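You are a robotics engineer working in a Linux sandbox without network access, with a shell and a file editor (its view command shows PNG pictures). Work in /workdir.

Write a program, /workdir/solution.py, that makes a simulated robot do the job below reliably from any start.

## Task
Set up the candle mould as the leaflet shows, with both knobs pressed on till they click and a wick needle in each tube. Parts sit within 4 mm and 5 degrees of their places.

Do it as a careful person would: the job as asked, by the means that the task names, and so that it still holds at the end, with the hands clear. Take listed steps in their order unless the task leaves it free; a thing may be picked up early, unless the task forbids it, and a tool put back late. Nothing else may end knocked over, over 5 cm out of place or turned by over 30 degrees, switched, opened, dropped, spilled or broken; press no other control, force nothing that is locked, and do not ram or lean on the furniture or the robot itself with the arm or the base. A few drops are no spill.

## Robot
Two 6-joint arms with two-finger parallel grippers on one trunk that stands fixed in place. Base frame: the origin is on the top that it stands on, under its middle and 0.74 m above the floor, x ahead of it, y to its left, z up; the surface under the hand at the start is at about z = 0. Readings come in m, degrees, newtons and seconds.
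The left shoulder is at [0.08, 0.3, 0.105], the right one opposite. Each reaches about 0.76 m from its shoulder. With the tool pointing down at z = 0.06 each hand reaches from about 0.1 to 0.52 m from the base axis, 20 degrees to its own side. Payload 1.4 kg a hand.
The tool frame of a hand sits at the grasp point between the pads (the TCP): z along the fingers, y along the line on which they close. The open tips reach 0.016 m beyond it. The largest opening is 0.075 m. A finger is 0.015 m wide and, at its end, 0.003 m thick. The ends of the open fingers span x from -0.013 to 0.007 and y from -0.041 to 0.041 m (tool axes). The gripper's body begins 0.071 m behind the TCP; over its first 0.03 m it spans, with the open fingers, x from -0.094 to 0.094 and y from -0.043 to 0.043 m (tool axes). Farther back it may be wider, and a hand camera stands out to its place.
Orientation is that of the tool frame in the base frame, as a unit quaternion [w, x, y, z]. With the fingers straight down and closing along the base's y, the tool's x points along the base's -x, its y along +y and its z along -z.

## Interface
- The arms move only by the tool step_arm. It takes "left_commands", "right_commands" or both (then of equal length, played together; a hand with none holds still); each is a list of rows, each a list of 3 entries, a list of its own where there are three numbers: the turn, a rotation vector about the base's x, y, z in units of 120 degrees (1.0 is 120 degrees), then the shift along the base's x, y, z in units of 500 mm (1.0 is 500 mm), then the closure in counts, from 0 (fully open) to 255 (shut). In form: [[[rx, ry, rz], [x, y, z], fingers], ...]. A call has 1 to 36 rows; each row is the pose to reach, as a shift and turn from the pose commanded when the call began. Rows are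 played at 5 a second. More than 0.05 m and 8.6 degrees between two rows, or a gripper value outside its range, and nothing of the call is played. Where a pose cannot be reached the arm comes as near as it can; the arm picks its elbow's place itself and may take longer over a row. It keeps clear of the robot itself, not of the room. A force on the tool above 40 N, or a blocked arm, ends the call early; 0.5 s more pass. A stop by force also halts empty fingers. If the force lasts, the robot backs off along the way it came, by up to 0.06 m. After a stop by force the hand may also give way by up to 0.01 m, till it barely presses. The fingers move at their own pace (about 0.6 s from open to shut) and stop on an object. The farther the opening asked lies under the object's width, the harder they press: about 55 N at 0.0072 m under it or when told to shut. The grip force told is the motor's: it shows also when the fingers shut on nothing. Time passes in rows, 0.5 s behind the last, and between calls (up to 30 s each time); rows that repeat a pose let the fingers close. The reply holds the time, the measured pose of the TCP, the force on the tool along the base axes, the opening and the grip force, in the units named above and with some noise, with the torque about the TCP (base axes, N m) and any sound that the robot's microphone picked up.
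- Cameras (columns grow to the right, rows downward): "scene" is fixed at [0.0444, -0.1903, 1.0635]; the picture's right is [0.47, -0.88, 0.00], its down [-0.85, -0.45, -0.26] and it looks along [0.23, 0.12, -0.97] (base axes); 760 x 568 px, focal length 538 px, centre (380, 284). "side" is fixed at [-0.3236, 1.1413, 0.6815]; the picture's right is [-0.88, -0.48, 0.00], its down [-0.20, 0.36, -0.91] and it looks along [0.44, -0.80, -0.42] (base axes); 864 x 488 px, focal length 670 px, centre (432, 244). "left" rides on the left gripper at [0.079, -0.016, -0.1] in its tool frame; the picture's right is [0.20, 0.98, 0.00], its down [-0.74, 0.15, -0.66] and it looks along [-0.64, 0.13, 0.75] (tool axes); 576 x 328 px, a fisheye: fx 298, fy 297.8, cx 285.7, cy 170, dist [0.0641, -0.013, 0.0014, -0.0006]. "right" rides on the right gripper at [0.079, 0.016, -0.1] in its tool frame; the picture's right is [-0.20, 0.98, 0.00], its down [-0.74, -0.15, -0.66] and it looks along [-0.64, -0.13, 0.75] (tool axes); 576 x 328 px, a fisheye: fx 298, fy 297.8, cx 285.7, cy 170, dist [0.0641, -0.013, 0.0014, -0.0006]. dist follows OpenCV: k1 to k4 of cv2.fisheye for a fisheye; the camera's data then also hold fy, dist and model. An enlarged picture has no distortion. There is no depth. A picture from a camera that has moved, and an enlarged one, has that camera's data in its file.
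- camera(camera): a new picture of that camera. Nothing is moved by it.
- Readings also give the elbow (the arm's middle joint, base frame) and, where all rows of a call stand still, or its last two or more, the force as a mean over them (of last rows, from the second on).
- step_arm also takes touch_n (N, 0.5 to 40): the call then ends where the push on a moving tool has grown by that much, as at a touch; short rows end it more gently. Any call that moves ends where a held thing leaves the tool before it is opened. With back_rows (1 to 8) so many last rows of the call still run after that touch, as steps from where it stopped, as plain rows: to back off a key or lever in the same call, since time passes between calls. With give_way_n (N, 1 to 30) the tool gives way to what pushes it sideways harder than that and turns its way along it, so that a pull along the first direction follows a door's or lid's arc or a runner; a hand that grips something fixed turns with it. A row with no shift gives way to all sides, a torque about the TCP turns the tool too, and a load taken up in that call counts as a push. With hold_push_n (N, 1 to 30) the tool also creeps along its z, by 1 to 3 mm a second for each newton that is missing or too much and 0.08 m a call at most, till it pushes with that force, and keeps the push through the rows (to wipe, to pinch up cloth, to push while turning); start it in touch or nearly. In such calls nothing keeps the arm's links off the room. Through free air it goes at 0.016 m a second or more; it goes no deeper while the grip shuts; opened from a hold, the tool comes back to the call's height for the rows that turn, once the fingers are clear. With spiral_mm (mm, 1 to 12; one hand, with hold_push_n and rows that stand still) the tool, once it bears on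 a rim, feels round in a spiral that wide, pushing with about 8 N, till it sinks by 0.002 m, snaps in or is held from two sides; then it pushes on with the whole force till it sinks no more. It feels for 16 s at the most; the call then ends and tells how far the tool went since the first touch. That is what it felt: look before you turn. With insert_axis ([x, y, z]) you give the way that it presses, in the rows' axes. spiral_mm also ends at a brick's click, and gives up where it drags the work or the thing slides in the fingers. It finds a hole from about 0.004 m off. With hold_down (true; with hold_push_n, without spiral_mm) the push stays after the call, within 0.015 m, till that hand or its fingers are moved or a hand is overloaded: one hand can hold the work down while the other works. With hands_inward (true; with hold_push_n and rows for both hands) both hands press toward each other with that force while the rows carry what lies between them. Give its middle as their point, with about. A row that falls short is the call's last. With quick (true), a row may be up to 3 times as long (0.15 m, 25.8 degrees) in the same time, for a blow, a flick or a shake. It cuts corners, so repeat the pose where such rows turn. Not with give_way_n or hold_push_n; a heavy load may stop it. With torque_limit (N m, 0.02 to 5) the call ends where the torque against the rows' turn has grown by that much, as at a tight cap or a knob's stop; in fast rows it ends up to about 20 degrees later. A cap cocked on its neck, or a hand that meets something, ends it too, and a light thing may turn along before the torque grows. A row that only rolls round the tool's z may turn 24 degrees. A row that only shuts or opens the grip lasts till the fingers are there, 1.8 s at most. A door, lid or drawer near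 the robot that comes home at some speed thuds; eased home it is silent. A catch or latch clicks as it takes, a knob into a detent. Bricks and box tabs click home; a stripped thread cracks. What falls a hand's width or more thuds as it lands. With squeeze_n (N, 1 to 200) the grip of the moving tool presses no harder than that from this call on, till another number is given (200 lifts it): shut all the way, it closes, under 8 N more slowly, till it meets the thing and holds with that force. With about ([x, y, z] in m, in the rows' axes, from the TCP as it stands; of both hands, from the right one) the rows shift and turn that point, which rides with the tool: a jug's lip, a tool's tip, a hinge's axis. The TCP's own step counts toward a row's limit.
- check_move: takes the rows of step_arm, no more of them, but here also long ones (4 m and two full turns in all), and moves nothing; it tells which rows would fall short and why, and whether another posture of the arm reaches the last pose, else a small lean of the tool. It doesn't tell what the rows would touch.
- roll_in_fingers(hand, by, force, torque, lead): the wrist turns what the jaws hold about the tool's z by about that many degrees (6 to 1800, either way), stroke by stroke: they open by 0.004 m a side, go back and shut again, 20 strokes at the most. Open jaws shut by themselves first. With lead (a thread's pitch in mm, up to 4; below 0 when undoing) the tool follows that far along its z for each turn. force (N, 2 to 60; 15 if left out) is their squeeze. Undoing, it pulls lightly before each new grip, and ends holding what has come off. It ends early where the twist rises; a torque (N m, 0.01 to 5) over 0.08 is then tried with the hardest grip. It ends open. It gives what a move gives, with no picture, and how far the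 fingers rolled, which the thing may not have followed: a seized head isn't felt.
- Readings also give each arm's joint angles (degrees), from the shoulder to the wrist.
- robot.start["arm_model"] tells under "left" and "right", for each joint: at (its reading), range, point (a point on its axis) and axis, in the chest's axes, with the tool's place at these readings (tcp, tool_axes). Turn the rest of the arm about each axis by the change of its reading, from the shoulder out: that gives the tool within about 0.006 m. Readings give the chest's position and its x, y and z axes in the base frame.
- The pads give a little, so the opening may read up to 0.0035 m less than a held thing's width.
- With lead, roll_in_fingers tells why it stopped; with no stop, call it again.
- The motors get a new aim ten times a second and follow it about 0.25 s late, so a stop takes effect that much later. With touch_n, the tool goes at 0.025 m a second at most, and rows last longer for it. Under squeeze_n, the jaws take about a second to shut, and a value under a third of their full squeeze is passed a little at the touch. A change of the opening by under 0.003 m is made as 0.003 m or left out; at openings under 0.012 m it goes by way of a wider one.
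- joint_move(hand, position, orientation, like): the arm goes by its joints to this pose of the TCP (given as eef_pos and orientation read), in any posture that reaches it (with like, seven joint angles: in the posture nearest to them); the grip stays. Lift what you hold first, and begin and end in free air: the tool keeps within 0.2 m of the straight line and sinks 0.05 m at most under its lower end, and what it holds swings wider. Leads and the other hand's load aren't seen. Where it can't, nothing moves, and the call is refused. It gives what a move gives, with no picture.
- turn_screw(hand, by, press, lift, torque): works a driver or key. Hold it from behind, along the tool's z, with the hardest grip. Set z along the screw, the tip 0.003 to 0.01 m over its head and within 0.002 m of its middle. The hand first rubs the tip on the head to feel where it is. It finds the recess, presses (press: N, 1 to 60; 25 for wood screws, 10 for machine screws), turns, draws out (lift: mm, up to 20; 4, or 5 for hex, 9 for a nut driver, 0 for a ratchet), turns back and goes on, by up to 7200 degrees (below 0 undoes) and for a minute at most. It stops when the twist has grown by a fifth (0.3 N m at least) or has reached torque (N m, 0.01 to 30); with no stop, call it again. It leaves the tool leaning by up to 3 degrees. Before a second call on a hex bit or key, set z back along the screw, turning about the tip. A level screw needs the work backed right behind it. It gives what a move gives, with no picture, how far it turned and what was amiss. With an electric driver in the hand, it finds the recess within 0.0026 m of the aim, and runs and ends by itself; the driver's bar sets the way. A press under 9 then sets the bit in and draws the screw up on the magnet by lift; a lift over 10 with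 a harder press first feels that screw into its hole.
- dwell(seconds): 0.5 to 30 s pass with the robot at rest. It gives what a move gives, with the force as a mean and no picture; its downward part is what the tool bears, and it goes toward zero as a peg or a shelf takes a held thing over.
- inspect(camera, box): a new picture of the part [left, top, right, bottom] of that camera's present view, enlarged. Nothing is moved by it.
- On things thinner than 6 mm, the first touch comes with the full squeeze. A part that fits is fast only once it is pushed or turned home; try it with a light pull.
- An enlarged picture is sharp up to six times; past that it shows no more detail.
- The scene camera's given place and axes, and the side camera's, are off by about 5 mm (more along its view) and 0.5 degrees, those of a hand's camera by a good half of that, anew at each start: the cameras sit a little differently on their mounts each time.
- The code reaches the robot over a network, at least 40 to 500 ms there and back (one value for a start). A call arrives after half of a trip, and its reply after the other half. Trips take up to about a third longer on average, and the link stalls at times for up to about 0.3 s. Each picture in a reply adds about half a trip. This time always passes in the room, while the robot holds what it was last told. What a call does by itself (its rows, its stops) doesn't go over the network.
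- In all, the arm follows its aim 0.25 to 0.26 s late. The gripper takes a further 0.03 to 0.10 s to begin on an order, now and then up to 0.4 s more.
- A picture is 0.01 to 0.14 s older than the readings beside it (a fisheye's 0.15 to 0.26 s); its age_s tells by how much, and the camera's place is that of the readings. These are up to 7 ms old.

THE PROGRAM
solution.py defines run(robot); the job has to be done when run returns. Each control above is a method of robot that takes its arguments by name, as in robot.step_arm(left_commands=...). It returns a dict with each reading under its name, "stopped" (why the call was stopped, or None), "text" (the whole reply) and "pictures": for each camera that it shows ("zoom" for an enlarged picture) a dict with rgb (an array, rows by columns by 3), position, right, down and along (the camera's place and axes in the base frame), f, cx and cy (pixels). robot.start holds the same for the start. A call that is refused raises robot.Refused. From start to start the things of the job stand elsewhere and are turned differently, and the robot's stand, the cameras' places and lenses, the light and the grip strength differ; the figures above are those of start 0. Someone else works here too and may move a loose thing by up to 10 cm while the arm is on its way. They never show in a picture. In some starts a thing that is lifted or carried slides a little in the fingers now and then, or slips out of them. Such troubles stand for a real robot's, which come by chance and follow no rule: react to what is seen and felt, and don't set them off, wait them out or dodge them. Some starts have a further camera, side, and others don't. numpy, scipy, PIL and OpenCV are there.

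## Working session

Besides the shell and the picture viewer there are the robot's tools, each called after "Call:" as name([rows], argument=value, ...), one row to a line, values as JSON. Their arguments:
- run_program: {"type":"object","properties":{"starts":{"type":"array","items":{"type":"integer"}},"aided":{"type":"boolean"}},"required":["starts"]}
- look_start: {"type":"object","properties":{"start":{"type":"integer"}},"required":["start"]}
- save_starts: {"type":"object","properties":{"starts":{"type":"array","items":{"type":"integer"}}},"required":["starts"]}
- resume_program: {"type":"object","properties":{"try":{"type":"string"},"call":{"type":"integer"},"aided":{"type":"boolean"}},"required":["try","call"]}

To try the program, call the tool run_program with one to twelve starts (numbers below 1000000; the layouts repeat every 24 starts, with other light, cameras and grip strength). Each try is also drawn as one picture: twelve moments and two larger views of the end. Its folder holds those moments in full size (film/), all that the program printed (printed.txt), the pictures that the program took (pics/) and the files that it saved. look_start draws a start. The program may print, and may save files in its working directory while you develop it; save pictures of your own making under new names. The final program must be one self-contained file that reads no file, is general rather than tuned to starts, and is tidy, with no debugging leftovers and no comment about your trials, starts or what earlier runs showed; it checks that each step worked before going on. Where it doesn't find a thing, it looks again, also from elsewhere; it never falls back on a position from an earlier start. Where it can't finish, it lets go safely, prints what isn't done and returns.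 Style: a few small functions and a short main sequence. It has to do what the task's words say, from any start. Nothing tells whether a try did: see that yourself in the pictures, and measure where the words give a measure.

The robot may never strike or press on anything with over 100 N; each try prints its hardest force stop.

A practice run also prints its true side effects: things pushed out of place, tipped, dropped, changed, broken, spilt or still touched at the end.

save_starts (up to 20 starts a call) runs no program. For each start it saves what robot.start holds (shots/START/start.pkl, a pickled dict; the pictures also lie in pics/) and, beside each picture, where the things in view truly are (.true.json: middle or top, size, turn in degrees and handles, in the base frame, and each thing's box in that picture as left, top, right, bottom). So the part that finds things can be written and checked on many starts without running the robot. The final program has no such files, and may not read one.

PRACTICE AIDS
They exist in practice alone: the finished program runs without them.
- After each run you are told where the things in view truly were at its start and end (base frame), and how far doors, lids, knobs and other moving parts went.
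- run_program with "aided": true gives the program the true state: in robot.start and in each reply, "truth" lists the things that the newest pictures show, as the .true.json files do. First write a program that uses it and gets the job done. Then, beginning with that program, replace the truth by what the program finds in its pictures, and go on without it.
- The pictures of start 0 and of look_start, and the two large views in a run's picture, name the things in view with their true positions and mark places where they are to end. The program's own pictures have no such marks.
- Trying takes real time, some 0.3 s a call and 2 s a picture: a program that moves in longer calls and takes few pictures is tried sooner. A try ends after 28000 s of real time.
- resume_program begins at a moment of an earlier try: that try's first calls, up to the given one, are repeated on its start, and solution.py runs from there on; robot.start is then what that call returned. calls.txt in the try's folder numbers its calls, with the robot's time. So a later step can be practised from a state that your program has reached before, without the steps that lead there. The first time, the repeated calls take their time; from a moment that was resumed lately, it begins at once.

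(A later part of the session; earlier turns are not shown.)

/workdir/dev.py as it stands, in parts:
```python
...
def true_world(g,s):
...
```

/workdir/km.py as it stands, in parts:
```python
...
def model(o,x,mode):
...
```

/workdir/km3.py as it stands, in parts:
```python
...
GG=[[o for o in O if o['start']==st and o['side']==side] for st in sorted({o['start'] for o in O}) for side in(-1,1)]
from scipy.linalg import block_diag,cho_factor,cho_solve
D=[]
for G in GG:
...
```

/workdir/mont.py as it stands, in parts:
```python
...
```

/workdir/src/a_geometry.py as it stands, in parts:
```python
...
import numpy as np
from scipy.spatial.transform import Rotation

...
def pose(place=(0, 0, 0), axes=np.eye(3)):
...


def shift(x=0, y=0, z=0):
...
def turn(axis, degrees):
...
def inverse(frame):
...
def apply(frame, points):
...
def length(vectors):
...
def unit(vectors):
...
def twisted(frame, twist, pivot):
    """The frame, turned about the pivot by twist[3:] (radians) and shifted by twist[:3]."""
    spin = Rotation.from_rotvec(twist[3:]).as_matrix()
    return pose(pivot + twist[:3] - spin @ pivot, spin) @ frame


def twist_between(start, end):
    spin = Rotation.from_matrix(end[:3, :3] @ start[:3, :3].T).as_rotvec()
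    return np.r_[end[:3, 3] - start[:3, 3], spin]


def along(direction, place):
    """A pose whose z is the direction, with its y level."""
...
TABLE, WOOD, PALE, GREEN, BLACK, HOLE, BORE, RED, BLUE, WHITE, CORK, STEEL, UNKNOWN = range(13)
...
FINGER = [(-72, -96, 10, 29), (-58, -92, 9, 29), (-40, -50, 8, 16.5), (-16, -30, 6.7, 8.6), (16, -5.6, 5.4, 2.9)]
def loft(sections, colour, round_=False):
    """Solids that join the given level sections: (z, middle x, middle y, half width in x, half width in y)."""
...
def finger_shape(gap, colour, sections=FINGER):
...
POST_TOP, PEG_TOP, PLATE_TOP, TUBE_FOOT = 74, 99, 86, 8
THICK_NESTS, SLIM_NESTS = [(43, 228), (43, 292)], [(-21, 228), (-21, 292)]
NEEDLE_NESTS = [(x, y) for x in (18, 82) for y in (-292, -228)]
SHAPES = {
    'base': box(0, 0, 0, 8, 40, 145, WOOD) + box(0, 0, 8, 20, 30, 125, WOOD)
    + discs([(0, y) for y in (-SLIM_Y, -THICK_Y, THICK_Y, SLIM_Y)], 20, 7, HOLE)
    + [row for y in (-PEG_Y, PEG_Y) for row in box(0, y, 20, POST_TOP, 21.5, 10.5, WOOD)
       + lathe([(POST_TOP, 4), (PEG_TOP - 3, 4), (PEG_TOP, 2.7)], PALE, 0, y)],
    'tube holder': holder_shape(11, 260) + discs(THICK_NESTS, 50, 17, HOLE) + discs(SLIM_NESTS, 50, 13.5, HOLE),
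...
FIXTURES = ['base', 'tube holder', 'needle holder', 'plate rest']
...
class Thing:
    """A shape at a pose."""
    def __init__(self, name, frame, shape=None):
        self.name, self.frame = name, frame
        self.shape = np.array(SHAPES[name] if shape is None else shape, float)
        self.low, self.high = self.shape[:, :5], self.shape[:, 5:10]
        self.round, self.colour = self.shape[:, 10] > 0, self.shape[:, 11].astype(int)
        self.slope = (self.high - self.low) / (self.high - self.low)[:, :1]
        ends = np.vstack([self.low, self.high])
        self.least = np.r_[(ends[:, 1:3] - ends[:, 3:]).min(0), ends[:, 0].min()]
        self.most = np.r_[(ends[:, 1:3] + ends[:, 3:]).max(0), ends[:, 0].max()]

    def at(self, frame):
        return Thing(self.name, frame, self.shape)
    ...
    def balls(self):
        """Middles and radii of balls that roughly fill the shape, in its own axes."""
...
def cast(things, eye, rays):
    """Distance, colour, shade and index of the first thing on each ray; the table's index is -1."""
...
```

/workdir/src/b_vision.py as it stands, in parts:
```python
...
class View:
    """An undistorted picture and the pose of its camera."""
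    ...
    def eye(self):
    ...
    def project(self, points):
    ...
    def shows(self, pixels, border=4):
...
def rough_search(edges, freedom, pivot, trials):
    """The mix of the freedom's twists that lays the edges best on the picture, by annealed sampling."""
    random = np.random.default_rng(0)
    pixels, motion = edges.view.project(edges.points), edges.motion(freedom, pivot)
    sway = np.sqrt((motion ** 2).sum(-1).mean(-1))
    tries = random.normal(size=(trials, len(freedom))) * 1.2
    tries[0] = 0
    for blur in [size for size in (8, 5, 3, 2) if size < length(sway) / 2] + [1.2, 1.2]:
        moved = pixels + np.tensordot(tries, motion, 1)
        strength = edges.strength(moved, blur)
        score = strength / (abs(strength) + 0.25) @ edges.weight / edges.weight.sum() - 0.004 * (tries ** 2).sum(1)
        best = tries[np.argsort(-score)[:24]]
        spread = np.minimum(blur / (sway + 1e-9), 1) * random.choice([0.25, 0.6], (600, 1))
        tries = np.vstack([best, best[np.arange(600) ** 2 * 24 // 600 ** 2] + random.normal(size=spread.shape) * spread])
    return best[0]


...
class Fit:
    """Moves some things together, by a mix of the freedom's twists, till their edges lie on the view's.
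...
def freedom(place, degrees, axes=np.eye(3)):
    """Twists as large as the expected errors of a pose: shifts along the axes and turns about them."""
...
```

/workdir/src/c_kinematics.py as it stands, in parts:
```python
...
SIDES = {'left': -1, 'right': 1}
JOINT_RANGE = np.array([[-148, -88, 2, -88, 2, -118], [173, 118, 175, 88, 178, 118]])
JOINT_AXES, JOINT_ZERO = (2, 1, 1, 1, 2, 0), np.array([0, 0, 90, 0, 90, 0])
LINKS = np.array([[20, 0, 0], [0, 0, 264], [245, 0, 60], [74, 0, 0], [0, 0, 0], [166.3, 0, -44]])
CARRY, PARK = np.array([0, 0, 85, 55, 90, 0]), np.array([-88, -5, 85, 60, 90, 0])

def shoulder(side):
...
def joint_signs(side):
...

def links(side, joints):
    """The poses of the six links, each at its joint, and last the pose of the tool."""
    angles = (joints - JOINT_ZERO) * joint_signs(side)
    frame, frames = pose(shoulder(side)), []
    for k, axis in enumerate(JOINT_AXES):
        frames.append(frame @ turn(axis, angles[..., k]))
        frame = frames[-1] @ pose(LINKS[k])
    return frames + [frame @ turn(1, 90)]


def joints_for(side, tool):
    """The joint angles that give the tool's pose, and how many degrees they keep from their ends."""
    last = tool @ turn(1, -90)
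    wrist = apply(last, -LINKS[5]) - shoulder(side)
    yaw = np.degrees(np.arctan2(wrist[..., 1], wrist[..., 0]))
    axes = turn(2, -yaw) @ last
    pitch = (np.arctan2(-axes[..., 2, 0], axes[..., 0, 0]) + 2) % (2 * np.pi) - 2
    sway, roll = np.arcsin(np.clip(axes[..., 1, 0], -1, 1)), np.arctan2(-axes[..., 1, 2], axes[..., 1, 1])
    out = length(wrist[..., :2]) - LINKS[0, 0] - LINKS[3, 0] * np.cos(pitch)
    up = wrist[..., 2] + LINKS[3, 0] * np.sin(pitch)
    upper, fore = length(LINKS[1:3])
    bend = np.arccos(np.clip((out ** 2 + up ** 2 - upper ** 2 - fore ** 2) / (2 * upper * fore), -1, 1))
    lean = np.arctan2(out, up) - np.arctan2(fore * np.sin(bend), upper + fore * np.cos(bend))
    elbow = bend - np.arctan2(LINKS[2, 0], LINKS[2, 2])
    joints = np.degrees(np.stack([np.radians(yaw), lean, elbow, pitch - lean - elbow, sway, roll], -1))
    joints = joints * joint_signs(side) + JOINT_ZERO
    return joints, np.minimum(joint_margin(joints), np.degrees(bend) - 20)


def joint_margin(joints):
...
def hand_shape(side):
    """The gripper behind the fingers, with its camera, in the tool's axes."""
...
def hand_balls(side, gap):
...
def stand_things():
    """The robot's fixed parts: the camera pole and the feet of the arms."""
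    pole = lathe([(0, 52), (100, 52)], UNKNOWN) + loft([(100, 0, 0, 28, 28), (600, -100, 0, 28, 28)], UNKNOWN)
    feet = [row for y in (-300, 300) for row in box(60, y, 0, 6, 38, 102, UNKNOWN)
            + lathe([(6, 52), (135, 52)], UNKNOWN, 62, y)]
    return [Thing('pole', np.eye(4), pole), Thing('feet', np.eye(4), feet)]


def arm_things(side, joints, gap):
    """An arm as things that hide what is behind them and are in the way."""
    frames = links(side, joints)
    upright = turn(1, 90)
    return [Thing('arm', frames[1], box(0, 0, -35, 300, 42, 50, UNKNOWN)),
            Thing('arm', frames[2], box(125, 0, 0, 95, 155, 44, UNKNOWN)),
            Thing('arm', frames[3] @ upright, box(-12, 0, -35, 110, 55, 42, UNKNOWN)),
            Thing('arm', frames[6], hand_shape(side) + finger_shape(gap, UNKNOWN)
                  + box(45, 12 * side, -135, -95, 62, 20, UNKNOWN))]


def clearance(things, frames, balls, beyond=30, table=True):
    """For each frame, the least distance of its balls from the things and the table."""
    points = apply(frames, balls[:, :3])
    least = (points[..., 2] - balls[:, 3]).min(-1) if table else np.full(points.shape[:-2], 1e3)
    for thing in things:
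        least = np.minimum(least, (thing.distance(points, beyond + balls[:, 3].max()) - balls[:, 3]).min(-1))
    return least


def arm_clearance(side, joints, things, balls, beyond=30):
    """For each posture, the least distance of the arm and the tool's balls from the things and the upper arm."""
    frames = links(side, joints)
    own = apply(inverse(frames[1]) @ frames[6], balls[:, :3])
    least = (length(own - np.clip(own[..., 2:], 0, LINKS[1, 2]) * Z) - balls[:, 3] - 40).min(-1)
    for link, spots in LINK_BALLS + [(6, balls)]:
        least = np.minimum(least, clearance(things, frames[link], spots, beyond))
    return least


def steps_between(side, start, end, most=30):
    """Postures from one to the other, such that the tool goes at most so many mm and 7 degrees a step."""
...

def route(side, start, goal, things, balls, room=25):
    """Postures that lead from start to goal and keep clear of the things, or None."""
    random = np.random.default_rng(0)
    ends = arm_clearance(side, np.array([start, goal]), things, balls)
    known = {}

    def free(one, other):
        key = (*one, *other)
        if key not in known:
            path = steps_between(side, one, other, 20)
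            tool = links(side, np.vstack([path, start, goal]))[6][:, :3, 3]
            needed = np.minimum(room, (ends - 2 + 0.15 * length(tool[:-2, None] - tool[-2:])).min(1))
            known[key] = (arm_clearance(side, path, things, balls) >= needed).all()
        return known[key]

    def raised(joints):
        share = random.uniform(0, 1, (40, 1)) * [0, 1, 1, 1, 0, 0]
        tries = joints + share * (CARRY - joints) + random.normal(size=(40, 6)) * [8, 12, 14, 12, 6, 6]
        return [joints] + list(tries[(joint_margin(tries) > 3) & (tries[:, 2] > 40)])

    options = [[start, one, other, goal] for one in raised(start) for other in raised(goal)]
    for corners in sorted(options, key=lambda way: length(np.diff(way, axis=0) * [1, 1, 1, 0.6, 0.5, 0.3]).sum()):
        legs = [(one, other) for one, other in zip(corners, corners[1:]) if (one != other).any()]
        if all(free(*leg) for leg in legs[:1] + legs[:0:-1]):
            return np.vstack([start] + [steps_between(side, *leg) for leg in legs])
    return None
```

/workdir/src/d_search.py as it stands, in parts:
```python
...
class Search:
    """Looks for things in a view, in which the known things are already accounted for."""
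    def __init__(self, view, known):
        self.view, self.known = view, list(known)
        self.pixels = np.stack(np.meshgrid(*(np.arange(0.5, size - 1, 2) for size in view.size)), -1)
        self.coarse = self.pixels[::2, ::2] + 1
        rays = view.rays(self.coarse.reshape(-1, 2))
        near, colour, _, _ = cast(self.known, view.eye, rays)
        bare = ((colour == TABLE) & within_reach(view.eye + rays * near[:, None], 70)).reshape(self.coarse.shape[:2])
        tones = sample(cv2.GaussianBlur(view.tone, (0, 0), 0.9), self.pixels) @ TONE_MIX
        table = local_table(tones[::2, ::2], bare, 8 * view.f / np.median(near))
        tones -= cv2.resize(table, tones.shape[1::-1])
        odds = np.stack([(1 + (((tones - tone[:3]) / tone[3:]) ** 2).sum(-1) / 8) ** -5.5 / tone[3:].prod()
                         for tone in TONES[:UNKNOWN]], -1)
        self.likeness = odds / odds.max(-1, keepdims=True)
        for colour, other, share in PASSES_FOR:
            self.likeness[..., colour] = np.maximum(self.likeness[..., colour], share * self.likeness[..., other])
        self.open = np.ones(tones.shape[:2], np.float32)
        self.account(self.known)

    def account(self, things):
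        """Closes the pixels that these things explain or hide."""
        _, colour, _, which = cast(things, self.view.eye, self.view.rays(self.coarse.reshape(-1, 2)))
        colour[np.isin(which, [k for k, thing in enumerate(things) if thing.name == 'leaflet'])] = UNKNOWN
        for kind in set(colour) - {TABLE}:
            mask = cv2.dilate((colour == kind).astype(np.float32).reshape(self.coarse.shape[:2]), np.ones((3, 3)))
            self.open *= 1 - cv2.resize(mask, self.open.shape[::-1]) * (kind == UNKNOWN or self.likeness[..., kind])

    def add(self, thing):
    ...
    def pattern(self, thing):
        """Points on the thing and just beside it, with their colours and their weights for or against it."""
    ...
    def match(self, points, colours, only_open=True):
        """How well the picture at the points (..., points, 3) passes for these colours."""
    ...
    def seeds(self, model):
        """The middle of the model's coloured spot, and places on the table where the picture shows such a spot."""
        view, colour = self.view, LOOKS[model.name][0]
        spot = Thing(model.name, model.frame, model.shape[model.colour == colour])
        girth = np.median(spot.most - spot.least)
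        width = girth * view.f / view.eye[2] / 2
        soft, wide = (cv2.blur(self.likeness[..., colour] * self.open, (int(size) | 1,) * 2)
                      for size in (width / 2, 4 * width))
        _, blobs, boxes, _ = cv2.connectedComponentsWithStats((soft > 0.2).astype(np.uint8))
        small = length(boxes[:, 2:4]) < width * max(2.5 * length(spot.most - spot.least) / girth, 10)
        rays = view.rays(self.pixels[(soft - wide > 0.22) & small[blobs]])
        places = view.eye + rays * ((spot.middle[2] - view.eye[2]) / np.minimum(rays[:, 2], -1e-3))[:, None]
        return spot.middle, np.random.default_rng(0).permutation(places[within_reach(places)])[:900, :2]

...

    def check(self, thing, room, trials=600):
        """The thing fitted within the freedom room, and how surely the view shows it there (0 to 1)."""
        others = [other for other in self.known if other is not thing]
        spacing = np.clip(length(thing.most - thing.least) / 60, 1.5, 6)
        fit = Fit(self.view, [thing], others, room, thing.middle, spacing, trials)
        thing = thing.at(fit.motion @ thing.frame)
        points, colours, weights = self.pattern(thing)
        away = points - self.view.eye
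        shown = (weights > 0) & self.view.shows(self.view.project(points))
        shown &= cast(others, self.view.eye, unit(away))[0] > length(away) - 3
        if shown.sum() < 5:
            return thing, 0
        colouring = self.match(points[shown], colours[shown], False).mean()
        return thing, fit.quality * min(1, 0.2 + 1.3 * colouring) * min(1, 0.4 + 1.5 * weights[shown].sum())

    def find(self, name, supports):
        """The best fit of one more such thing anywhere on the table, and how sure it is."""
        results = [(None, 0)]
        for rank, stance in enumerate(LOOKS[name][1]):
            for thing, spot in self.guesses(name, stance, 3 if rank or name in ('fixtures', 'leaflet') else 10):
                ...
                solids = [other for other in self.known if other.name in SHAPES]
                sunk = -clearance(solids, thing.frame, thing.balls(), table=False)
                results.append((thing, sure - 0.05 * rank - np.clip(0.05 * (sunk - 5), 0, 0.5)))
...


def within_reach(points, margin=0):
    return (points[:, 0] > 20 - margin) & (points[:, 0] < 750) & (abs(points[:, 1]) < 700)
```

```bash
cd /workdir && cp -r src src_v0 && python - <<'E'
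f='src/a_geometry.py';s=open(f).read()
s=s.replace("Rotation.from_rotvec(twist[3:]).as_matrix()\n    return pose(pivot + twist[:3] - spin @ pivot, spin) @ frame","Rotation.from_rotvec(twist[..., 3:]).as_matrix()\n    return pose(pivot + twist[..., :3] - spin @ pivot, spin) @ frame")
s=s.replace("""    spin = Rotation.from_matrix(end[:3, :3] @ start[:3, :3].T).as_rotvec()
    return np.r_[end[:3, 3] - start[:3, 3], spin]
""","""    spin = Rotation.from_matrix((end @ inverse(start))[..., :3, :3]).as_rotvec()
    return np.concatenate([(end - start)[..., :3, 3], spin], -1)
""")
s=s.replace("from scipy.spatial.transform import Rotation","from scipy.linalg import block_diag\nfrom scipy.spatial.transform import Rotation")
open(f,'w').write(s)

f='src/b_vision.py';s=open(f).read()
s+='''

class Belief:
    """All that is known only roughly, as one Gaussian. Each unknown is scaled to a first spread of one."""

    def __init__(self):
        self.mean, self.spread = np.zeros(0), np.zeros((0, 0))

    def block(self, size):
        """Adds so many unknowns and tells where they stand."""
        self.mean, self.spread = np.r_[self.mean, np.zeros(size)], block_diag(self.spread, np.eye(size))
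        return slice(len(self.mean) - size, len(self.mean))

    def forget(self, block, keep=0):
        scale = np.ones(len(self.mean))
        scale[block] = keep
        self.mean, self.spread = self.mean * scale, self.spread * np.outer(scale, scale) + np.diag(1 - scale ** 2)

    def observe(self, view, cameras, places, shape, others, needed=0.5, slack=freedom(0.15, 0.05), trials=2000):
        """Learns from the edges of a shape in a view, if they fit as well as needed, and gives the fit.

        cameras and places give the poses of the camera and of the shape for any values of the unknowns.
        """
        state = self.mean
        for count in (trials, 0):
            states = state + 1e-3 * np.eye(len(state) + 1, len(state), -1)
            eyes, frames = np.broadcast_arrays(cameras(states), places(states))
            view.frame, thing = eyes[0], Thing('sought', frames[0], shape)
            pivot = shift(*thing.middle)
            effect = 1e3 * twist_between(pivot, (eyes[0] @ inverse(eyes) @ frames @ inverse(frames[0]) @ pivot)[1:])
            room = np.linalg.cholesky(effect.T @ self.spread @ effect + slack.T @ slack).T
            fit = Fit(view, [thing], others(), room, thing.middle, thing.spacing, count)
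            if fit.quality < needed * (0.7 if count else 1):
                view.frame = cameras(self.mean)
                return fit
            effect, trust = effect @ np.linalg.inv(room), fit.information / 5
            gain = self.spread @ effect @ np.linalg.inv(trust + np.eye(6))
            state = self.mean + gain @ ((trust + np.eye(6) / 5) @ fit.mix - trust @ ((self.mean - state) @ effect))
        self.mean, self.spread = state, self.spread - gain @ trust @ effect.T @ self.spread
        self.spread = (self.spread + self.spread.T) / 2
        view.frame = cameras(state)
        return fit
'''
open(f,'w').write(s)

f='src/a_geometry.py';s=open(f).read()
s=s.replace("""        self.most = np.r_[(ends[:, 1:3] + ends[:, 3:]).max(0), ends[:, 0].max()]
""","""        self.most = np.r_[(ends[:, 1:3] + ends[:, 3:]).max(0), ends[:, 0].max()]
        self.spacing = np.clip(length(self.most - self.least) / 80, 1.2, 4)
""")
open(f,'w').write(s)

f='src/c_kinematics.py';s=open(f).read()
s=s.replace("np.array([0, 0, 85, 55, 90, 0]), np.array([-88","np.array([0, -5, 80, 72, 90, 0]), np.array([-88")
s=s.replace("def links(side, joints):","def links(side, joints, foot=np.eye(4)):").replace("frame, frames = pose(shoulder(side)), []","frame, frames = foot @ pose(shoulder(side)), []")
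s=s.replace('''"""The joint angles that give the tool's pose, and how many degrees they keep from their ends."""''','''"""The joint angles that give the tool's pose, and how far they keep from a stretched or folded arm."""''')
s=s.replace("""    return joints, np.minimum(joint_margin(joints), np.degrees(bend) - 20)
""","""    return joints, np.minimum(length(wrist[..., :2]) / 4, np.degrees(bend)) - 20
""")
s=s.replace("loft([(100, 0, 0, 28, 28), (600, -100, 0, 28, 28)], UNKNOWN)","loft([(100, 0, 0, 28, 28), (640, -108, 0, 30, 30)], UNKNOWN)")
s=s.replace("""def arm_things(side, joints, gap):
    \"\"\"An arm as things that hide what is behind them and are in the way.\"\"\"
    frames = links(side, joints)
""","""def arm_things(side, frames, gap):
    \"\"\"An arm as things that hide what is behind them and are in the way.\"\"\"
""")
s=s.replace("""def clearance(things, frames, balls, beyond=30, table=True):
    \"\"\"For each frame, the least distance of its balls from the things and the table.\"\"\"
    points = apply(frames, balls[:, :3])
    least = (points[..., 2] - balls[:, 3]).min(-1) if table else np.full(points.shape[:-2], 1e3)
""","""def clearance(things, frames, balls, beyond=30, table=0):
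    \"\"\"For each frame, the least distance of its balls from the things and from a table of that height.\"\"\"
    points = apply(frames, balls[:, :3])
    least = (points[..., 2] - balls[:, 3]).min(-1) - table
""")
s=s.replace("""def arm_clearance(side, joints, things, balls, beyond=30):
    \"\"\"For each posture, the least distance of the arm and the tool's balls from the things and the upper arm.\"\"\"
    frames = links(side, joints)
""","""def arm_clearance(frames, things, balls, beyond=30, table=0):
    \"\"\"For each posture, the least distance of the arm and the tool's balls from the things and the upper arm.\"\"\"
""")
s=s.replace("clearance(things, frames[link], spots, beyond))","clearance(things, frames[link], spots, beyond, table))")
s=s.replace("def route(side, start, goal, things, balls, room=25):","def route(arm, start, goal, things, balls, room=25):")
s=s.replace("""    random = np.random.default_rng(0)
    ends = arm_clearance(side, np.array([start, goal]), things, balls)
""","""    random, side = np.random.default_rng(0), arm.side
    ends = arm_clearance(arm.links(np.array([start, goal])), things, balls)
""")
s=s.replace("(arm_clearance(side, path, things, balls) >= needed)","(arm_clearance(arm.links(path), things, balls) >= needed)")
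s=s.replace("return np.vstack([start] + [steps_between(side, *leg) for leg in legs])","return np.vstack([start] + [steps_between(side, *leg) for leg in legs])")
open(f,'w').write(s)

f='src/d_search.py';s=open(f).read()
s=s.replace("table=False","table=-1e3")
s=s.replace("""        spacing = np.clip(length(thing.most - thing.least) / 60, 1.5, 6)
        fit = Fit(self.view, [thing], others, room, thing.middle, spacing, trials)""","""        fit = Fit(self.view, [thing], others, room, thing.middle, 1.4 * thing.spacing, trials)""")
s=s.replace("within_reach(view.eye + rays * near[:, None], 70)","self.on_bench(view.eye + rays * near[:, None])")
s=s.replace("places[within_reach(places)]","places[self.on_bench(places)]")
s=s[:s.index("\n\ndef within_reach")]
s=s.replace('''    def account(self, things):''','''    def on_bench(self, points):
        """Which points lie in front of the robot and, once the base is known, round about it."""
        middle = next((thing.middle for thing in self.known if thing.name == 'base'), None)
        return (points[:, 0] > -20) & (length(points) < 850 if middle is None else length(points - middle) < 590)

    def account(self, things):''')
open(f,'w').write(s)
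E
cat > src/e_arm.py <<'E'


# ---------------------------------------------------------------- moving an arm

# how far an arm may differ from its readings: for each joint its zero, its sag under the hand, its backlash and
# its play from move to move (degrees); then the poses of the arm's foot and of the hand's camera (mm, radians)
ARM_ERRORS = np.array([[0.3, 0.5, 0.5, 2.5, 1.2, 3], [0, 0.1, 0.1, 0.3, 0.3, 0.3], [0.12, 0.05, 0.05, 0.12, 0.12, 0.12],
                       [0.08, 0.05, 0.05, 0.07, 0.07, 0.07], [14, 10, 3, 0.006, 0.022, 0.012],
                       [3, 3, 3, 0.0045, 0.0045, 0.0045]])
FRICTION = np.array([0.19, 0.27, 0.33, 0.3, 0.26, 0.25])
WIDEST = 75


class Trouble(Exception):
    """A step did not work."""


class Arm:
    """One arm. Postures are joint readings; poses are where the links truly are, as far as that is known."""

    def __init__(self, robot, name, belief):
        self.robot, self.name, self.side, self.belief = robot, name, SIDES[name], belief
        self.block = belief.block(ARM_ERRORS.size)
        self.joints, self.drag, self.opening = np.zeros(6), np.zeros(6), WIDEST
        self.read(robot.start)
        self.aim = self.joints

    def read(self, reply):
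        place, (w, *xyz) = reply[self.name + '_eef_pos'], reply[self.name + '_orientation']
        joints = joints_for(self.side, pose(1000 * np.array(place), Rotation.from_quat([*xyz, w]).as_matrix()))[0]
        self.belief.forget(np.arange(18, 24) + self.block.start, np.exp(-abs(joints - self.joints) / 3))
        self.joints, self.gap, self.reply = joints, 1000 * reply[self.name + '_finger_gap'], reply

    def errors(self, states=None):
        values = (self.belief.mean if states is None else states)[..., self.block]
        return np.moveaxis(values.reshape(*values.shape[:-1], 6, 6) * ARM_ERRORS, -2, 0)

    def bend(self, joints, errors):
        """By how much the joints truly stand beyond these readings."""
        frames = links(self.side, joints)
        weight = apply(frames[6], [-30, 0, -105])
        lever = np.stack([np.cross(frame[..., :3, axis], frame[..., :3, 3] - weight)[..., 2]
                          for frame, axis in zip(frames, JOINT_AXES)], -1) * joint_signs(self.side)
        load = np.tanh(lever / 5) + self.drag * np.eye(6)[0]
        return errors[0] + errors[1] * lever / 100 + errors[2] * load + errors[3]

    def foot(self, errors):
        return twisted(np.eye(4), errors[4], shoulder(self.side))

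    def links(self, joints, states=None):
        errors = self.errors(states)
        return links(self.side, joints + self.bend(joints, errors), self.foot(errors))

    def solve(self, tool):
        """The postures that truly give these poses, and how many degrees they keep from any limit."""
        errors = self.errors()
        true, margin = joints_for(self.side, inverse(self.foot(errors)) @ tool)
        joints = true - self.bend(true - errors[0], errors)
        return joints, np.minimum(margin, joint_margin(joints))

    def tool(self, states=None):
        return self.links(self.joints, states)[6]

    def things(self):
        return arm_things(self.side, self.links(self.joints), self.gap)

    def picture(self, box=(75, 0, 500, 270)):
        """A view from the hand's camera, and the function that gives that camera's true pose."""
        self.read(self.robot.dwell(seconds=0.5))
        view = View(self.robot.inspect(camera=self.name, box=list(box))['pictures']['zoom'])
        mount = inverse(links(self.side, self.joints)[6]) @ view.frame
        return view, lambda states: self.tool(states) @ twisted(mount, self.errors(states)[5], mount[:3, 3])

    def command(self, aims, **options):
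        """Sends these postures as the motors' aims, and tells whether they were played to the end."""
        for first in range(0, len(aims), 24):
            rows = np.clip(aims[first:first + 24], *JOINT_RANGE)
            twists = twist_between(links(self.side, self.aim)[6], links(self.side, rows)[6])
            fingers = int(round(255 * (1 - self.opening / WIDEST)))
            self.read(self.robot.step_arm(**options, **{self.name + '_commands': [
                [(twist[3:] / np.radians(120)).tolist(), (twist[:3] / 500).tolist(), fingers] for twist in twists]}))
            self.aim = self.joints if self.reply['stopped'] else rows[-1]
            if self.reply['stopped']:
                return False
        return True

    def follow(self, path, **options):
        """Goes through these postures, with the aims set ahead by what friction will hold back."""
        lead, aims = np.clip(self.aim - self.joints - FRICTION * self.drag, -1, 1), []
        for before, joints in zip([self.joints, *path], path):
            self.drag = np.clip(self.drag + np.sign(joints - before) * (abs(joints - before) / 0.07) ** 2, -1, 1)
            aims.append(joints + lead + FRICTION * self.drag)
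        return self.command(np.array(aims), **options)

    def glide(self, goal, step=12, **options):
        """Moves the tool in a straight line, so many mm a row."""
        start = self.tool()
        twist = twist_between(start, goal)
        count = int(max(length(twist[:3]) / step, np.degrees(length(twist[3:])) / 3)) + 1
        path, margin = self.solve(twisted(start, np.outer(np.arange(1, count + 1) / count, twist), start[:3, 3]))
        if margin.min() < -4:
            raise Trouble('a pose is out of reach')
        return self.follow(path, **options)

    def miss(self, goal, points):
        """How far these points, which ride with the tool, are from where the goal would have them."""
        return length(apply(self.tool(), points) - apply(goal, points)).max()

    def settle(self, goal, points, within, tries=6):
        """Corrects the tool's pose in free air till the points are so near to their places."""
        for _ in range(tries):
            if self.miss(goal, points) < within or not self.glide(goal):
                break

    def set_fingers(self, opening):
        self.opening = np.clip(opening, 0, WIDEST)
        self.command(np.array([self.aim] * 2))
E
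cat > src/f_world.py <<'E'


# ---------------------------------------------------------------- keeping track of the parts

KIT = {'plate': 1, 'knob': 2, 'thick tube': 2, 'slim tube': 2, 'red needle': 2, 'blue needle': 2}
NESTS = {'slim tube': SLIM_NESTS, 'blue needle': NEEDLE_NESTS}
FINGERTIPS = FINGER[2:]


class Part:
    """A loose thing, whose pose is uncertain; while it is held, its pose is kept in the tool's axes."""

    def __init__(self, thing, belief):
        self.name, self.model, self.belief = thing.name, thing, belief
        self.block, self.slot = belief.block(6), None
        self.expect(thing.frame, 4, 4)

    def expect(self, frame, place, degrees, hand=None):
        """Starts anew from this pose, which may be off by so many mm and degrees."""
        self.belief.forget(self.block)
        self.hand, self.rest, self.room = hand, frame, freedom(place, degrees)
        self.pivot = np.zeros(3) if hand else apply(frame, GRIPS[self.name].spots[0])

    def own_frame(self, states=None):
        mix = (self.belief.mean if states is None else states)[..., self.block]
        return twisted(self.rest, mix @ self.room, self.pivot)

    def frame(self, states=None):
        return self.hand.tool(states) @ self.own_frame(states) if self.hand else self.own_frame(states)

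    def thing(self):
        return self.model.at(self.frame())


class World:
    """The arms, the fixed things and the parts. Poses are reckoned from where the fixtures were first seen."""

    def __init__(self, robot):
        self.robot, self.belief = robot, Belief()
        self.arms = [Arm(robot, name, self.belief) for name in SIDES]
        self.scene_block = self.belief.block(6)
        self.origin, self.fixtures, self.scenery, self.parts = None, [], stand_things(), []

    def things(self, *without):
        """All things but the given parts and arms."""
        return (self.fixtures + self.scenery + [part.thing() for part in self.parts if part not in without]
                + [thing for arm in self.arms if arm not in without for thing in arm.things()])

    def scene_picture(self, box=None):
        """A view from the scene camera, and the function that gives that camera's true pose."""
        if box is None:
            rows, columns = (size // 2 for size in self.robot.start['pictures']['scene']['rgb'].shape[:2])
            tiles = [[self.robot.inspect(camera='scene', box=[x, y, x + columns, y + rows])['pictures']['zoom']
                      for x in (0, columns)] for y in (0, rows)]
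            view = View(dict(tiles[0][0], rgb=np.vstack([np.hstack([tile['rgb'] for tile in row]) for row in tiles])))
        else:
            view = View(self.robot.inspect(camera='scene', box=box)['pictures']['zoom'])
        given = view.frame
        return view, lambda states: twisted(given, states[..., self.scene_block] @ freedom(7, 0.4), given[:3, 3])

    def scene_close_up(self, points):
        whole = View(self.robot.start['pictures']['scene'])
        pixels = whole.project(points)
        half = np.minimum((np.ptp(pixels, axis=0) / whole.size).max() / 2 + 0.04, 0.5) * whole.size
        middle = np.clip((pixels.min(0) + pixels.max(0)) / 2, half, whole.size - half)
        return self.scene_picture(np.r_[middle - half, middle + half].astype(int).tolist())

    def see_fixtures(self, view, cameras, trials=2000):
        others = [thing for thing in self.things() if thing not in self.fixtures]
        return self.belief.observe(view, cameras, lambda states: self.origin, SHAPES['fixtures'], lambda: others,
                                   0.45, trials=trials)

    def see_fingers(self, arm, view, cameras):
        hand = hand_shape(arm.side) + finger_shape(arm.gap, UNKNOWN, FINGER[:3])
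        return self.belief.observe(view, cameras, arm.tool, finger_shape(arm.gap, STEEL, FINGERTIPS),
                                   lambda: [Thing('hand', arm.tool(), hand)], 0.4, freedom(0.8, 0.3))

    def see_part(self, part, view, cameras):
        return self.belief.observe(view, cameras, part.frame, part.model.shape, lambda: self.things(part))

    def look(self, arm, part):
        """Finds the hand's and the part's poses with the hand's camera, and gives the part's fit."""
        picture = arm.picture()
        self.see_fixtures(*picture)
        return self.see_part(part, *picture)
E
```

```text
(no output)
```

```bash
cd /workdir && python - <<'E'
f='src/b_vision.py';s=open(f).read()
i=s.index("    def observe(self")
s=s[:i]+'''    def observe(self, view, cameras, places, shape, others, needed=0.5, slack=freedom(0.15, 0.05), trials=2000):
        """Learns from the edges of a shape in a view, and tells whether they fit as well as needed.

        cameras and places give the poses of the camera and of the shape for any values of the unknowns,
        and others gives the things round about.
        """
        prior = self.mean
        for count in (trials, 0):
            states = self.mean + 1e-3 * np.eye(len(prior) + 1, len(prior), -1)
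            eyes, frames = np.broadcast_arrays(cameras(states), places(states), states[:, :1, None])[:2]
            view.frame, thing = eyes[0], Thing('sought', frames[0], shape)
            pivot = shift(*thing.middle)
            effect = 1e3 * twist_between(pivot, (eyes[0] @ inverse(eyes) @ frames @ inverse(frames[0]) @ pivot)[1:])
            room = np.linalg.cholesky(effect.T @ self.spread @ effect + slack.T @ slack).T
            fit = Fit(view, [thing], others(), room, thing.middle, thing.spacing, count)
            if fit.quality < needed * (0.7 if count else 1):
                self.mean, view.frame = prior, cameras(prior)
                return False
            effect, trust = effect @ np.linalg.inv(room), fit.information / 5
            gain = self.spread @ effect @ np.linalg.inv(trust + np.eye(6))
            self.mean = prior + gain @ ((trust + np.eye(6) / 5) @ fit.mix - trust @ ((prior - self.mean) @ effect))
        spread = self.spread - gain @ trust @ effect.T @ self.spread
        self.spread, view.frame = (spread + spread.T) / 2, cameras(self.mean)
        return True
'''
open(f,'w').write(s)

f='src/d_search.py';s=open(f).read()
i=s.index("    def check(self");j=s.index("    def find(self")
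s=s[:i]+'''    def in_sight(self, thing):
        """The points of the thing's pattern that nothing hides, their colours, and their share of the whole."""
        points, colours, weights = self.pattern(thing)
        away = points - self.view.eye
        shown = (weights > 0) & self.view.shows(self.view.project(points))
        shown &= cast(self.known, self.view.eye, unit(away))[0] > length(away) - 3
        return points[shown], colours[shown], weights[shown].sum()

    def check(self, thing, room, trials=600):
        """The thing fitted within the freedom room, and how surely the view shows it there (0 to 1)."""
        fit = Fit(self.view, [thing], self.known, room, thing.middle, 1.4 * thing.spacing, trials)
        thing = thing.at(fit.motion @ thing.frame)
        points, colours, share = self.in_sight(thing)
        if len(points) < 5:
            return thing, 0
        colouring = self.match(points, colours, False).mean()
        return thing, fit.quality * min(1, 0.2 + 1.3 * colouring) * min(1, 0.4 + 1.5 * share)

'''+s[j:]
open(f,'w').write(s)
E
cat > src/f_world.py <<'E'


# ---------------------------------------------------------------- keeping track of the parts

KIT = ['plate'] + 2 * ['thick tube'] + 2 * ['knob'] + 2 * ['slim tube'] + 2 * ['red needle'] + 2 * ['blue needle']
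NESTS = {'slim tube': SLIM_NESTS, 'blue needle': NEEDLE_NESTS}


class Part:
    """A loose thing. Its pose is uncertain, or unknown; while it is held, it is kept in the tool's axes."""

    def __init__(self, name, belief):
        self.name, self.model, self.belief = name, Thing(name, np.eye(4)), belief
        self.block, self.slot, self.hand, self.known = belief.block(6), None, None, False

    def expect(self, frame, place, degrees, hand=None):
        """Starts anew from this pose, which may be off by so many mm and degrees."""
        self.belief.forget(self.block)
        self.known, self.hand, self.rest, self.room = True, hand, frame, freedom(place, degrees)
        self.pivot = apply(frame, GRIPS[self.name].spots[0])

    def own_frame(self, states=None):
        mix = (self.belief.mean if states is None else states)[..., self.block]
        return twisted(self.rest, mix @ self.room, self.pivot)

    def frame(self, states=None):
        return self.hand.tool(states) @ self.own_frame(states) if self.hand else self.own_frame(states)

    def thing(self):
        return self.model.at(self.frame())


class World:
    """The arms, the fixed things and the parts. Poses are reckoned from where the fixtures were first seen."""

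    def __init__(self, robot):
        self.robot, self.belief = robot, Belief()
        self.arms = [Arm(robot, name, self.belief) for name in SIDES]
        self.parts = [Part(name, self.belief) for name in KIT]
        self.scene_block = self.belief.block(6)
        self.origin, self.fixtures, self.leaflet, self.stand = None, [], [], stand_things()

    def things(self, *without):
        """All known things but the given parts and arms."""
        return (self.fixtures + self.leaflet + self.stand
                + [part.thing() for part in self.parts if part.known and part not in without]
                + [thing for arm in self.arms if arm not in without for thing in arm.things()])

    def scene_picture(self, box=None):
        """A view from the scene camera, and the function that gives that camera's true pose."""
        if box is None:
            rows, columns = (size // 2 for size in self.robot.start['pictures']['scene']['rgb'].shape[:2])
            tiles = [[self.robot.inspect(camera='scene', box=[x, y, x + columns, y + rows])['pictures']['zoom']
                      for x in (0, columns)] for y in (0, rows)]
            view = View(dict(tiles[0][0], rgb=np.vstack([np.hstack([tile['rgb'] for tile in row]) for row in tiles])))
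        else:
            view = View(self.robot.inspect(camera='scene', box=box)['pictures']['zoom'])
        given = view.frame
        return view, lambda states: twisted(given, states[..., self.scene_block] @ freedom(7, 0.4), given[:3, 3])

    def scene_close_up(self, points):
        whole = View(self.robot.start['pictures']['scene'])
        pixels = whole.project(points)
        half = min((np.ptp(pixels, axis=0) / whole.size).max() / 2 + 0.04, 0.5) * whole.size
        middle = np.clip((pixels.min(0) + pixels.max(0)) / 2, half, whole.size - half)
        return self.scene_picture(np.r_[middle - half, middle + half].astype(int).tolist())

    def see_fixtures(self, view, cameras, trials=2000):
        return self.belief.observe(view, cameras, lambda states: self.origin, SHAPES['fixtures'],
                                   lambda: self.things()[len(FIXTURES):], 0.45, trials=trials)

    def see_fingers(self, arm, view, cameras):
        hand = hand_shape(arm.side) + finger_shape(arm.gap, UNKNOWN, FINGER[:3])
        return self.belief.observe(view, cameras, arm.tool, finger_shape(arm.gap, STEEL, FINGER[2:]),
                                   lambda: [Thing('hand', arm.tool(), hand)], 0.4, freedom(0.8, 0.3))

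    def see_part(self, part, view, cameras):
        return self.belief.observe(view, cameras, part.frame, part.model.shape, lambda: self.things(part))

    def look(self, arm, part):
        """Finds the hand's and the part's poses with the hand's camera, and tells whether the part was there."""
        picture = arm.picture()
        self.see_fixtures(*picture)
        return self.see_part(part, *picture)

    def find_fixtures(self, view):
        found, sure = Search(view, self.things()).find('fixtures', [])
        if sure > 0.45:
            self.origin = shift(*found.frame[:2, 3]) @ pose((0, 0, 0), found.frame[:3, :3])
            self.fixtures = [Thing(name, self.origin) for name in FIXTURES]

    def survey(self, view, cameras):
        """Looks over a view: drops the parts that have left their places, and seeks all that is not known."""
        if not self.fixtures:
            self.find_fixtures(view)
        if not self.fixtures:
            return
        self.see_fixtures(view, cameras)
        loose = [part for part in self.parts if part.slot is None and not part.hand]
        search = Search(view, self.things(*loose))
        if not self.leaflet:
            found, sure = search.find('leaflet', [])
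            if sure > 0.35:
                self.leaflet = [found]
                search.add(found)
        for part in loose:
            if part.known and search.in_sight(part.thing())[2] > 0.7:
                part.known = search.check(part.thing(), freedom(2, 2))[1] > 0.3
            if part.known:
                search.add(part.thing())
        for part in loose:
            if not part.known:
                self.seek(part, search, cameras)

    def seek(self, part, search, cameras):
        nests = [Thing(part.name, self.origin @ shift(*spot, TUBE_FOOT)) for spot in NESTS.get(part.name, [])]
        options = [search.check(thing, freedom([1.5, 1.5, 0], [2, 2, 0])) for thing in nests
                   if all(length(thing.middle - other.middle) > 10 for other in search.known)]
        found, sure = max(options, key=lambda option: option[1], default=(None, 0))
        if sure < 0.4:
            found, sure = search.find(part.name, [thing for thing in search.known if thing.name in SHAPES])
        if sure > (0.4 if nests else 0.5):
            part.expect(found.frame, [3, 3, 2], 7 if 'needle' in part.name else 3)
            self.see_part(part, search.view, cameras)
            search.add(part.thing())
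E
cat > src/g_plan.py <<'E'


# ---------------------------------------------------------------- choosing how to hold a part

class Grips:
    """The ways to hold a kind of part: poses of the tool in its axes, each with a cost.

    The fingers close across the width at one of the spots, lean by up to tilt degrees from the part's axis,
    and reach by one of the depths beyond the spot.
    """

    def __init__(self, name, width, spots, tilt, depths):
        self.width, self.spots = width, np.array(spots, float)
        ways = [(spot, angle, depth) for spot in self.spots for angle in range(-tilt, tilt + 1, 10) for depth in depths]
        across = turn(2, 90 if name == 'plate' else 0)
        tools = np.array([pose(spot) @ across @ turn(1, angle) @ turn(0, 180) @ shift(2, 0, depth - 16)
                          for spot, angle, depth in ways])
        costs = np.array([(length(spot - self.spots[0]) / 70) ** 2 + (1.3 * angle / tilt) ** 2 + 3 / depth
                          for spot, angle, depth in ways])
        clear = clearance([Thing(name, np.eye(4))], tools, hand_balls(0, width + 6), table=-1e3) > 2.3
        self.tools, self.costs = tools[clear], costs[clear]
        self.spins = turn(2, np.arange(0, 360, 180 if name == 'plate' else 15))


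TUBE_SPOTS = [(0, 0, z) for z in (102, 109, 80, 60)]
GRIPS = {'plate': Grips('plate', 48, [(0, y, 7) for y in (0, -22, 22, -45, 45, -68, 68, -90, 90)], 60, (1.5, 4, 8)),
         'knob': Grips('knob', 25.8, [(0, 0, 21)], 60, (5, 8, 12)),
         'thick tube': Grips('thick tube', 31, TUBE_SPOTS, 90, (8, 12)),
         'slim tube': Grips('slim tube', 24, TUBE_SPOTS, 90, (8, 12)),
         'red needle': Grips('red needle', 14.8, [(0, 0, 101)], 90, (2.5, 5, 8)),
         'blue needle': Grips('blue needle', 14.8, [(0, 0, 101)], 90, (2.5, 5, 8))}
LIFT, TOO_DEAR = 55, 30


def shortfall(value, wanted, scale):
    return (np.maximum(wanted - value, 0) / scale) ** 2


def holds(arm, thing, rise, things, wanted=True):
    """For each grip (if wanted), the cheapest pose in which the arm holds the thing and can rise so far."""
    grips = GRIPS[thing.name]
    frame = thing.frame if thing.name == 'plate' else along(thing.axis, thing.frame[:3, 3])
    tools = frame @ grips.spins @ grips.tools[:, None]
    joints, margin = arm.solve(shift(z=np.linspace(0, rise, 4))[:, None, None] @ tools)
    margin = margin.min(0)
    fit = (margin > 2) & (abs(tools[..., 2, 1]) < 0.55) & np.reshape(wanted, (-1, 1))
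    room = arm_clearance(arm.links(joints[:, fit]), things, hand_balls(arm.side, grips.width + 10), 12, -4).min(0)
    costs = np.full(margin.shape, np.inf)
    costs[fit] = shortfall(room, 10, 3) + shortfall(margin[fit], 12, 5) + (tools[fit][:, 2, 1] / 0.3) ** 2
    best = np.arange(len(costs)), costs.argmin(1)
    return costs[best], tools[best]


class Move:
    """The cheapest way for one of the arms to take a thing and set it at a goal, coming down so far onto it."""

    def __init__(self, arms, thing, goal, rise, things):
        grips, self.cost, self.rise = GRIPS[thing.name], np.inf, rise
        for arm in arms:
            put_costs, puts = holds(arm, thing.at(goal), rise, things)
            take_costs, takes = holds(arm, thing, LIFT, things, put_costs < TOO_DEAR)
            costs = grips.costs + put_costs + take_costs
            best = costs.argmin()
            if costs[best] < self.cost:
                self.cost, self.arm, self.grip = costs[best], arm, grips.tools[best]
                self.start, self.take, self.goal = thing.frame, takes[best], puts[best] @ inverse(self.grip)
E
cat > tp.py <<'E'
from dev import *;load(globals(),'g')
class R: start={h+k:v for h,y in(('left',.3),('right',-.3)) for k,v in(('_eef_pos',[.395,y,.12]),('_orientation',[0,0,1,0]),('_finger_gap',.075))}
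SL=[('plate',0,74,40)]+[('knob',y,86,35) for y in(108,-108)]+[('thick tube',y,8,90) for y in(24,-24)]+[('slim tube',y,8,90) for y in(69,-69)]+[('red needle',y,41,97) for y in(24,-24)]+[('blue needle',y,41,97) for y in(69,-69)]
def one(s):
    W=true_world(globals(),s);B=Belief();arms=[Arm(R,h,B) for h in SIDES];o=W[0].frame;out='%2d'%s;t0=time.time()
    fixed=[w for w in W if w.name not in GRIPS]+stand_things();loose=[w for w in W if w.name in GRIPS];done=[]
    for n,y,z,rise in SL:
        c=[w for w in loose if w.name==n]
        if not c: out+=' %s?'%n[:2];continue
        M=[Move(arms,t,o@shift(0,y,z),rise,fixed+done+[w for w in loose if w is not t]) for t in c];k=np.argmin([m.cost for m in M]);m=M[k]
        out+=' %s:%.0f'%(n[:2],m.cost)+('%s%+.0f'%(m.arm.name[0],np.degrees(np.arctan2(-m.grip[:2,2].sum(),-m.grip[2,2]))) if m.cost<1e9 else '')
        loose.remove(c[k]);done.append(Thing(n,o@shift(0,y,z)))
    return out+' t%.0f'%(time.time()-t0)
if __name__=='__main__':
    from multiprocessing import Pool
    print({k:len(g.tools) for k,g in GRIPS.items()})
    for o in Pool(2).imap(one,[int(a) for a in sys.argv[1:]] or range(24)): print(o,flush=True)
E
export OMP_NUM_THREADS=1 OPENBLAS_NUM_THREADS=1; time python tp.py
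```

```text
{'plate': 291, 'knob': 3, 'thick tube': 152, 'slim tube': 152, 'red needle': 47, 'blue needle': 49}
 0 pl:0l+10 kn:1l-10 kn:1r-10 th:5l-60 th:11l-70 sl:0l+30 sl:0l+30 re:1l-50 re:2r+70 bl:1l+30 bl:1r+30 t15
 1 pl:2r-0 kn:2r-10 kn:1r-10 th:1r-50 th:1r+50 sl:0l+30 sl:0r+30 re:2r-50 re:2r+80 bl:1r+30 bl:1r+30 t16
 2 pl:1l+10 kn:1l-10 kn:1r-10 th:4l+80 th:inf sl:0l+30 sl:0l+30 re:5r+80 re:9r-50 bl:1l+30 bl:1r+30 t15
 3 pl:0l+10 kn:1l-10 kn:3r-10 th:1l-60 th:9l+80 sl:0l+30 sl:0l+30 re:1l-50 re:13r-50 bl:1l+30 bl:1r+30 t15
 4 pl:1l+10 kn:1l-10 kn:1r-10 th:1l+50 th:45l-70 sl:0l+30 sl:0l+30 re:2l-40 re:5l-70 bl:1l+30 bl:1r+30 t16
 5 pl:1l+10 kn:1l-10 kn:2l-10 th:1l+60 th:46l-70 sl:0l+30 sl:0l+30 re:2r+70 re:2l-60 bl:1l+30 bl:1r+30 t16
 6 pl:1r-0 kn:1r-10 kn:1r-10 th:12r+80 th:16l+90 sl:0r+30 sl:1r+40 re:1r+40 re:3r+80 bl:1r+30 bl:1r+30 t14
 7 pl:0l+10 kn:3l-10 kn:1r-10 th:1l+70 th:6l+80 sl:0l+30 sl:0l+30 re:2l-40 re:3r+80 bl:1l+30 bl:1r+30 t15
 8 pl:1l-0 kn:1l-10 kn:3l-10 th:1l-50 th:13l-70 sl:1l+40 sl:0l+30 re:2l-60 re:20r-60 bl:1l+30 bl:1l+30 t15
 9 pl:2r-0 kn:2l-10 kn:1r-10 th:4l+80 th:9l+70 sl:0l+30 sl:0r+30 re:2r+90 re:47r-70 bl:1r+30 bl:1r+30 t15
10 pl:2l-0 kn:1l-10 kn:63l+60 th:1l-50 th:14l-60 sl:1l+40 sl:0l+30 re:2l+50 re:709r+90 bl:1l+30 bl:1l+30 t15
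11 pl:1l-0 kn:1l-10 kn:1l-10 th:1l+50 th:inf sl:1l+40 sl:0l+30 re:1l-50 re:24l+90 bl:1l+30 bl:1l+30 t13
12 pl:1l+10 kn:1l-10 kn:1l-10 th:1l-50 th:46l-40 sl:0l+30 sl:0l+30 re:3l+80 re:5r+80 bl:1l+30 bl:1r+40 t15
13 pl:1l-0 kn:1l-10 kn:1l-10 th:1l+70 th:30l+80 sl:0l+30 sl:0l+20 re:2r+50 re:6r+90 bl:1l+30 bl:1l+30 t14
14 pl:2l-0 kn:1l-10 kn:1r-10 th:1l+50 th:5l-70 sl:0l+30 sl:0l+30 re:1r+40 re:3r+90 bl:1l+30 bl:1r+30 t15
15 pl:3r+20 kn:1l-10 kn:1r-10 th:1l-50 th:2l-50 sl:0l+30 sl:0l+30 re:2r+60 re:3r-60 bl:1r+40 bl:1r+30 t16
16 pl:2l-0 kn:63l+60 kn:63r+60 th:7l-60 th:74l+90 sl:0l+30 sl:0l+30 re:4l+90 re:6r+80 bl:1l+30 bl:1r+30 t15
17 pl:2l-0 kn:1l-10 kn:63r+60 th:12l+80 th:18l+80 sl:0l+30 sl:0l+30 re:2l+50 re:2r+90 bl:1l+30 bl:1r+40 t14
18 pl:2l-0 kn:1l-10 kn:2l-10 th:0l+20 th:2l-50 sl:0l+30 sl:0l+30 re:2r+50 re:3l+70 bl:1l+30 bl:1r+30 t15
19 pl:0l-0 kn:63l+60 kn:63r+60 th:6l-60 th:16l-70 sl:1l+40 sl:0l+30 re:1l-50 re:3l+80 bl:1l+30 bl:1l+30 t13
20 pl:2l+10 kn:2l-10 kn:63r+60 th:1l+70 th:4l+80 sl:0l+30 sl:0l+30 re:2l-40 re:2l+70 bl:1l+30 bl:1r+30 t15
21 pl:1l-0 kn:1l-10 kn:63l+60 th:5l+70 th:34l+80 sl:1l+40 sl:0l+30 re:2l+60 re:2l+40 bl:1l+30 bl:1l+30 t12
22 pl:1l-0 kn:1l-10 kn:1l-10 th:1l-50 th:65l+80 sl:1l+40 sl:0l+30 re:1l-50 re:inf bl:1l+30 bl:1l+30 t13
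23 pl:1l-0 kn:1l-10 kn:1l-10 th:3l+60 th:4l+60 sl:1l+30 sl:1l+30 re:2l+80 re:9l+80 bl:1l+30 bl:1l+30 t11
real	2m55.393s
user	5m22.814s
sys	0m22.580s
```

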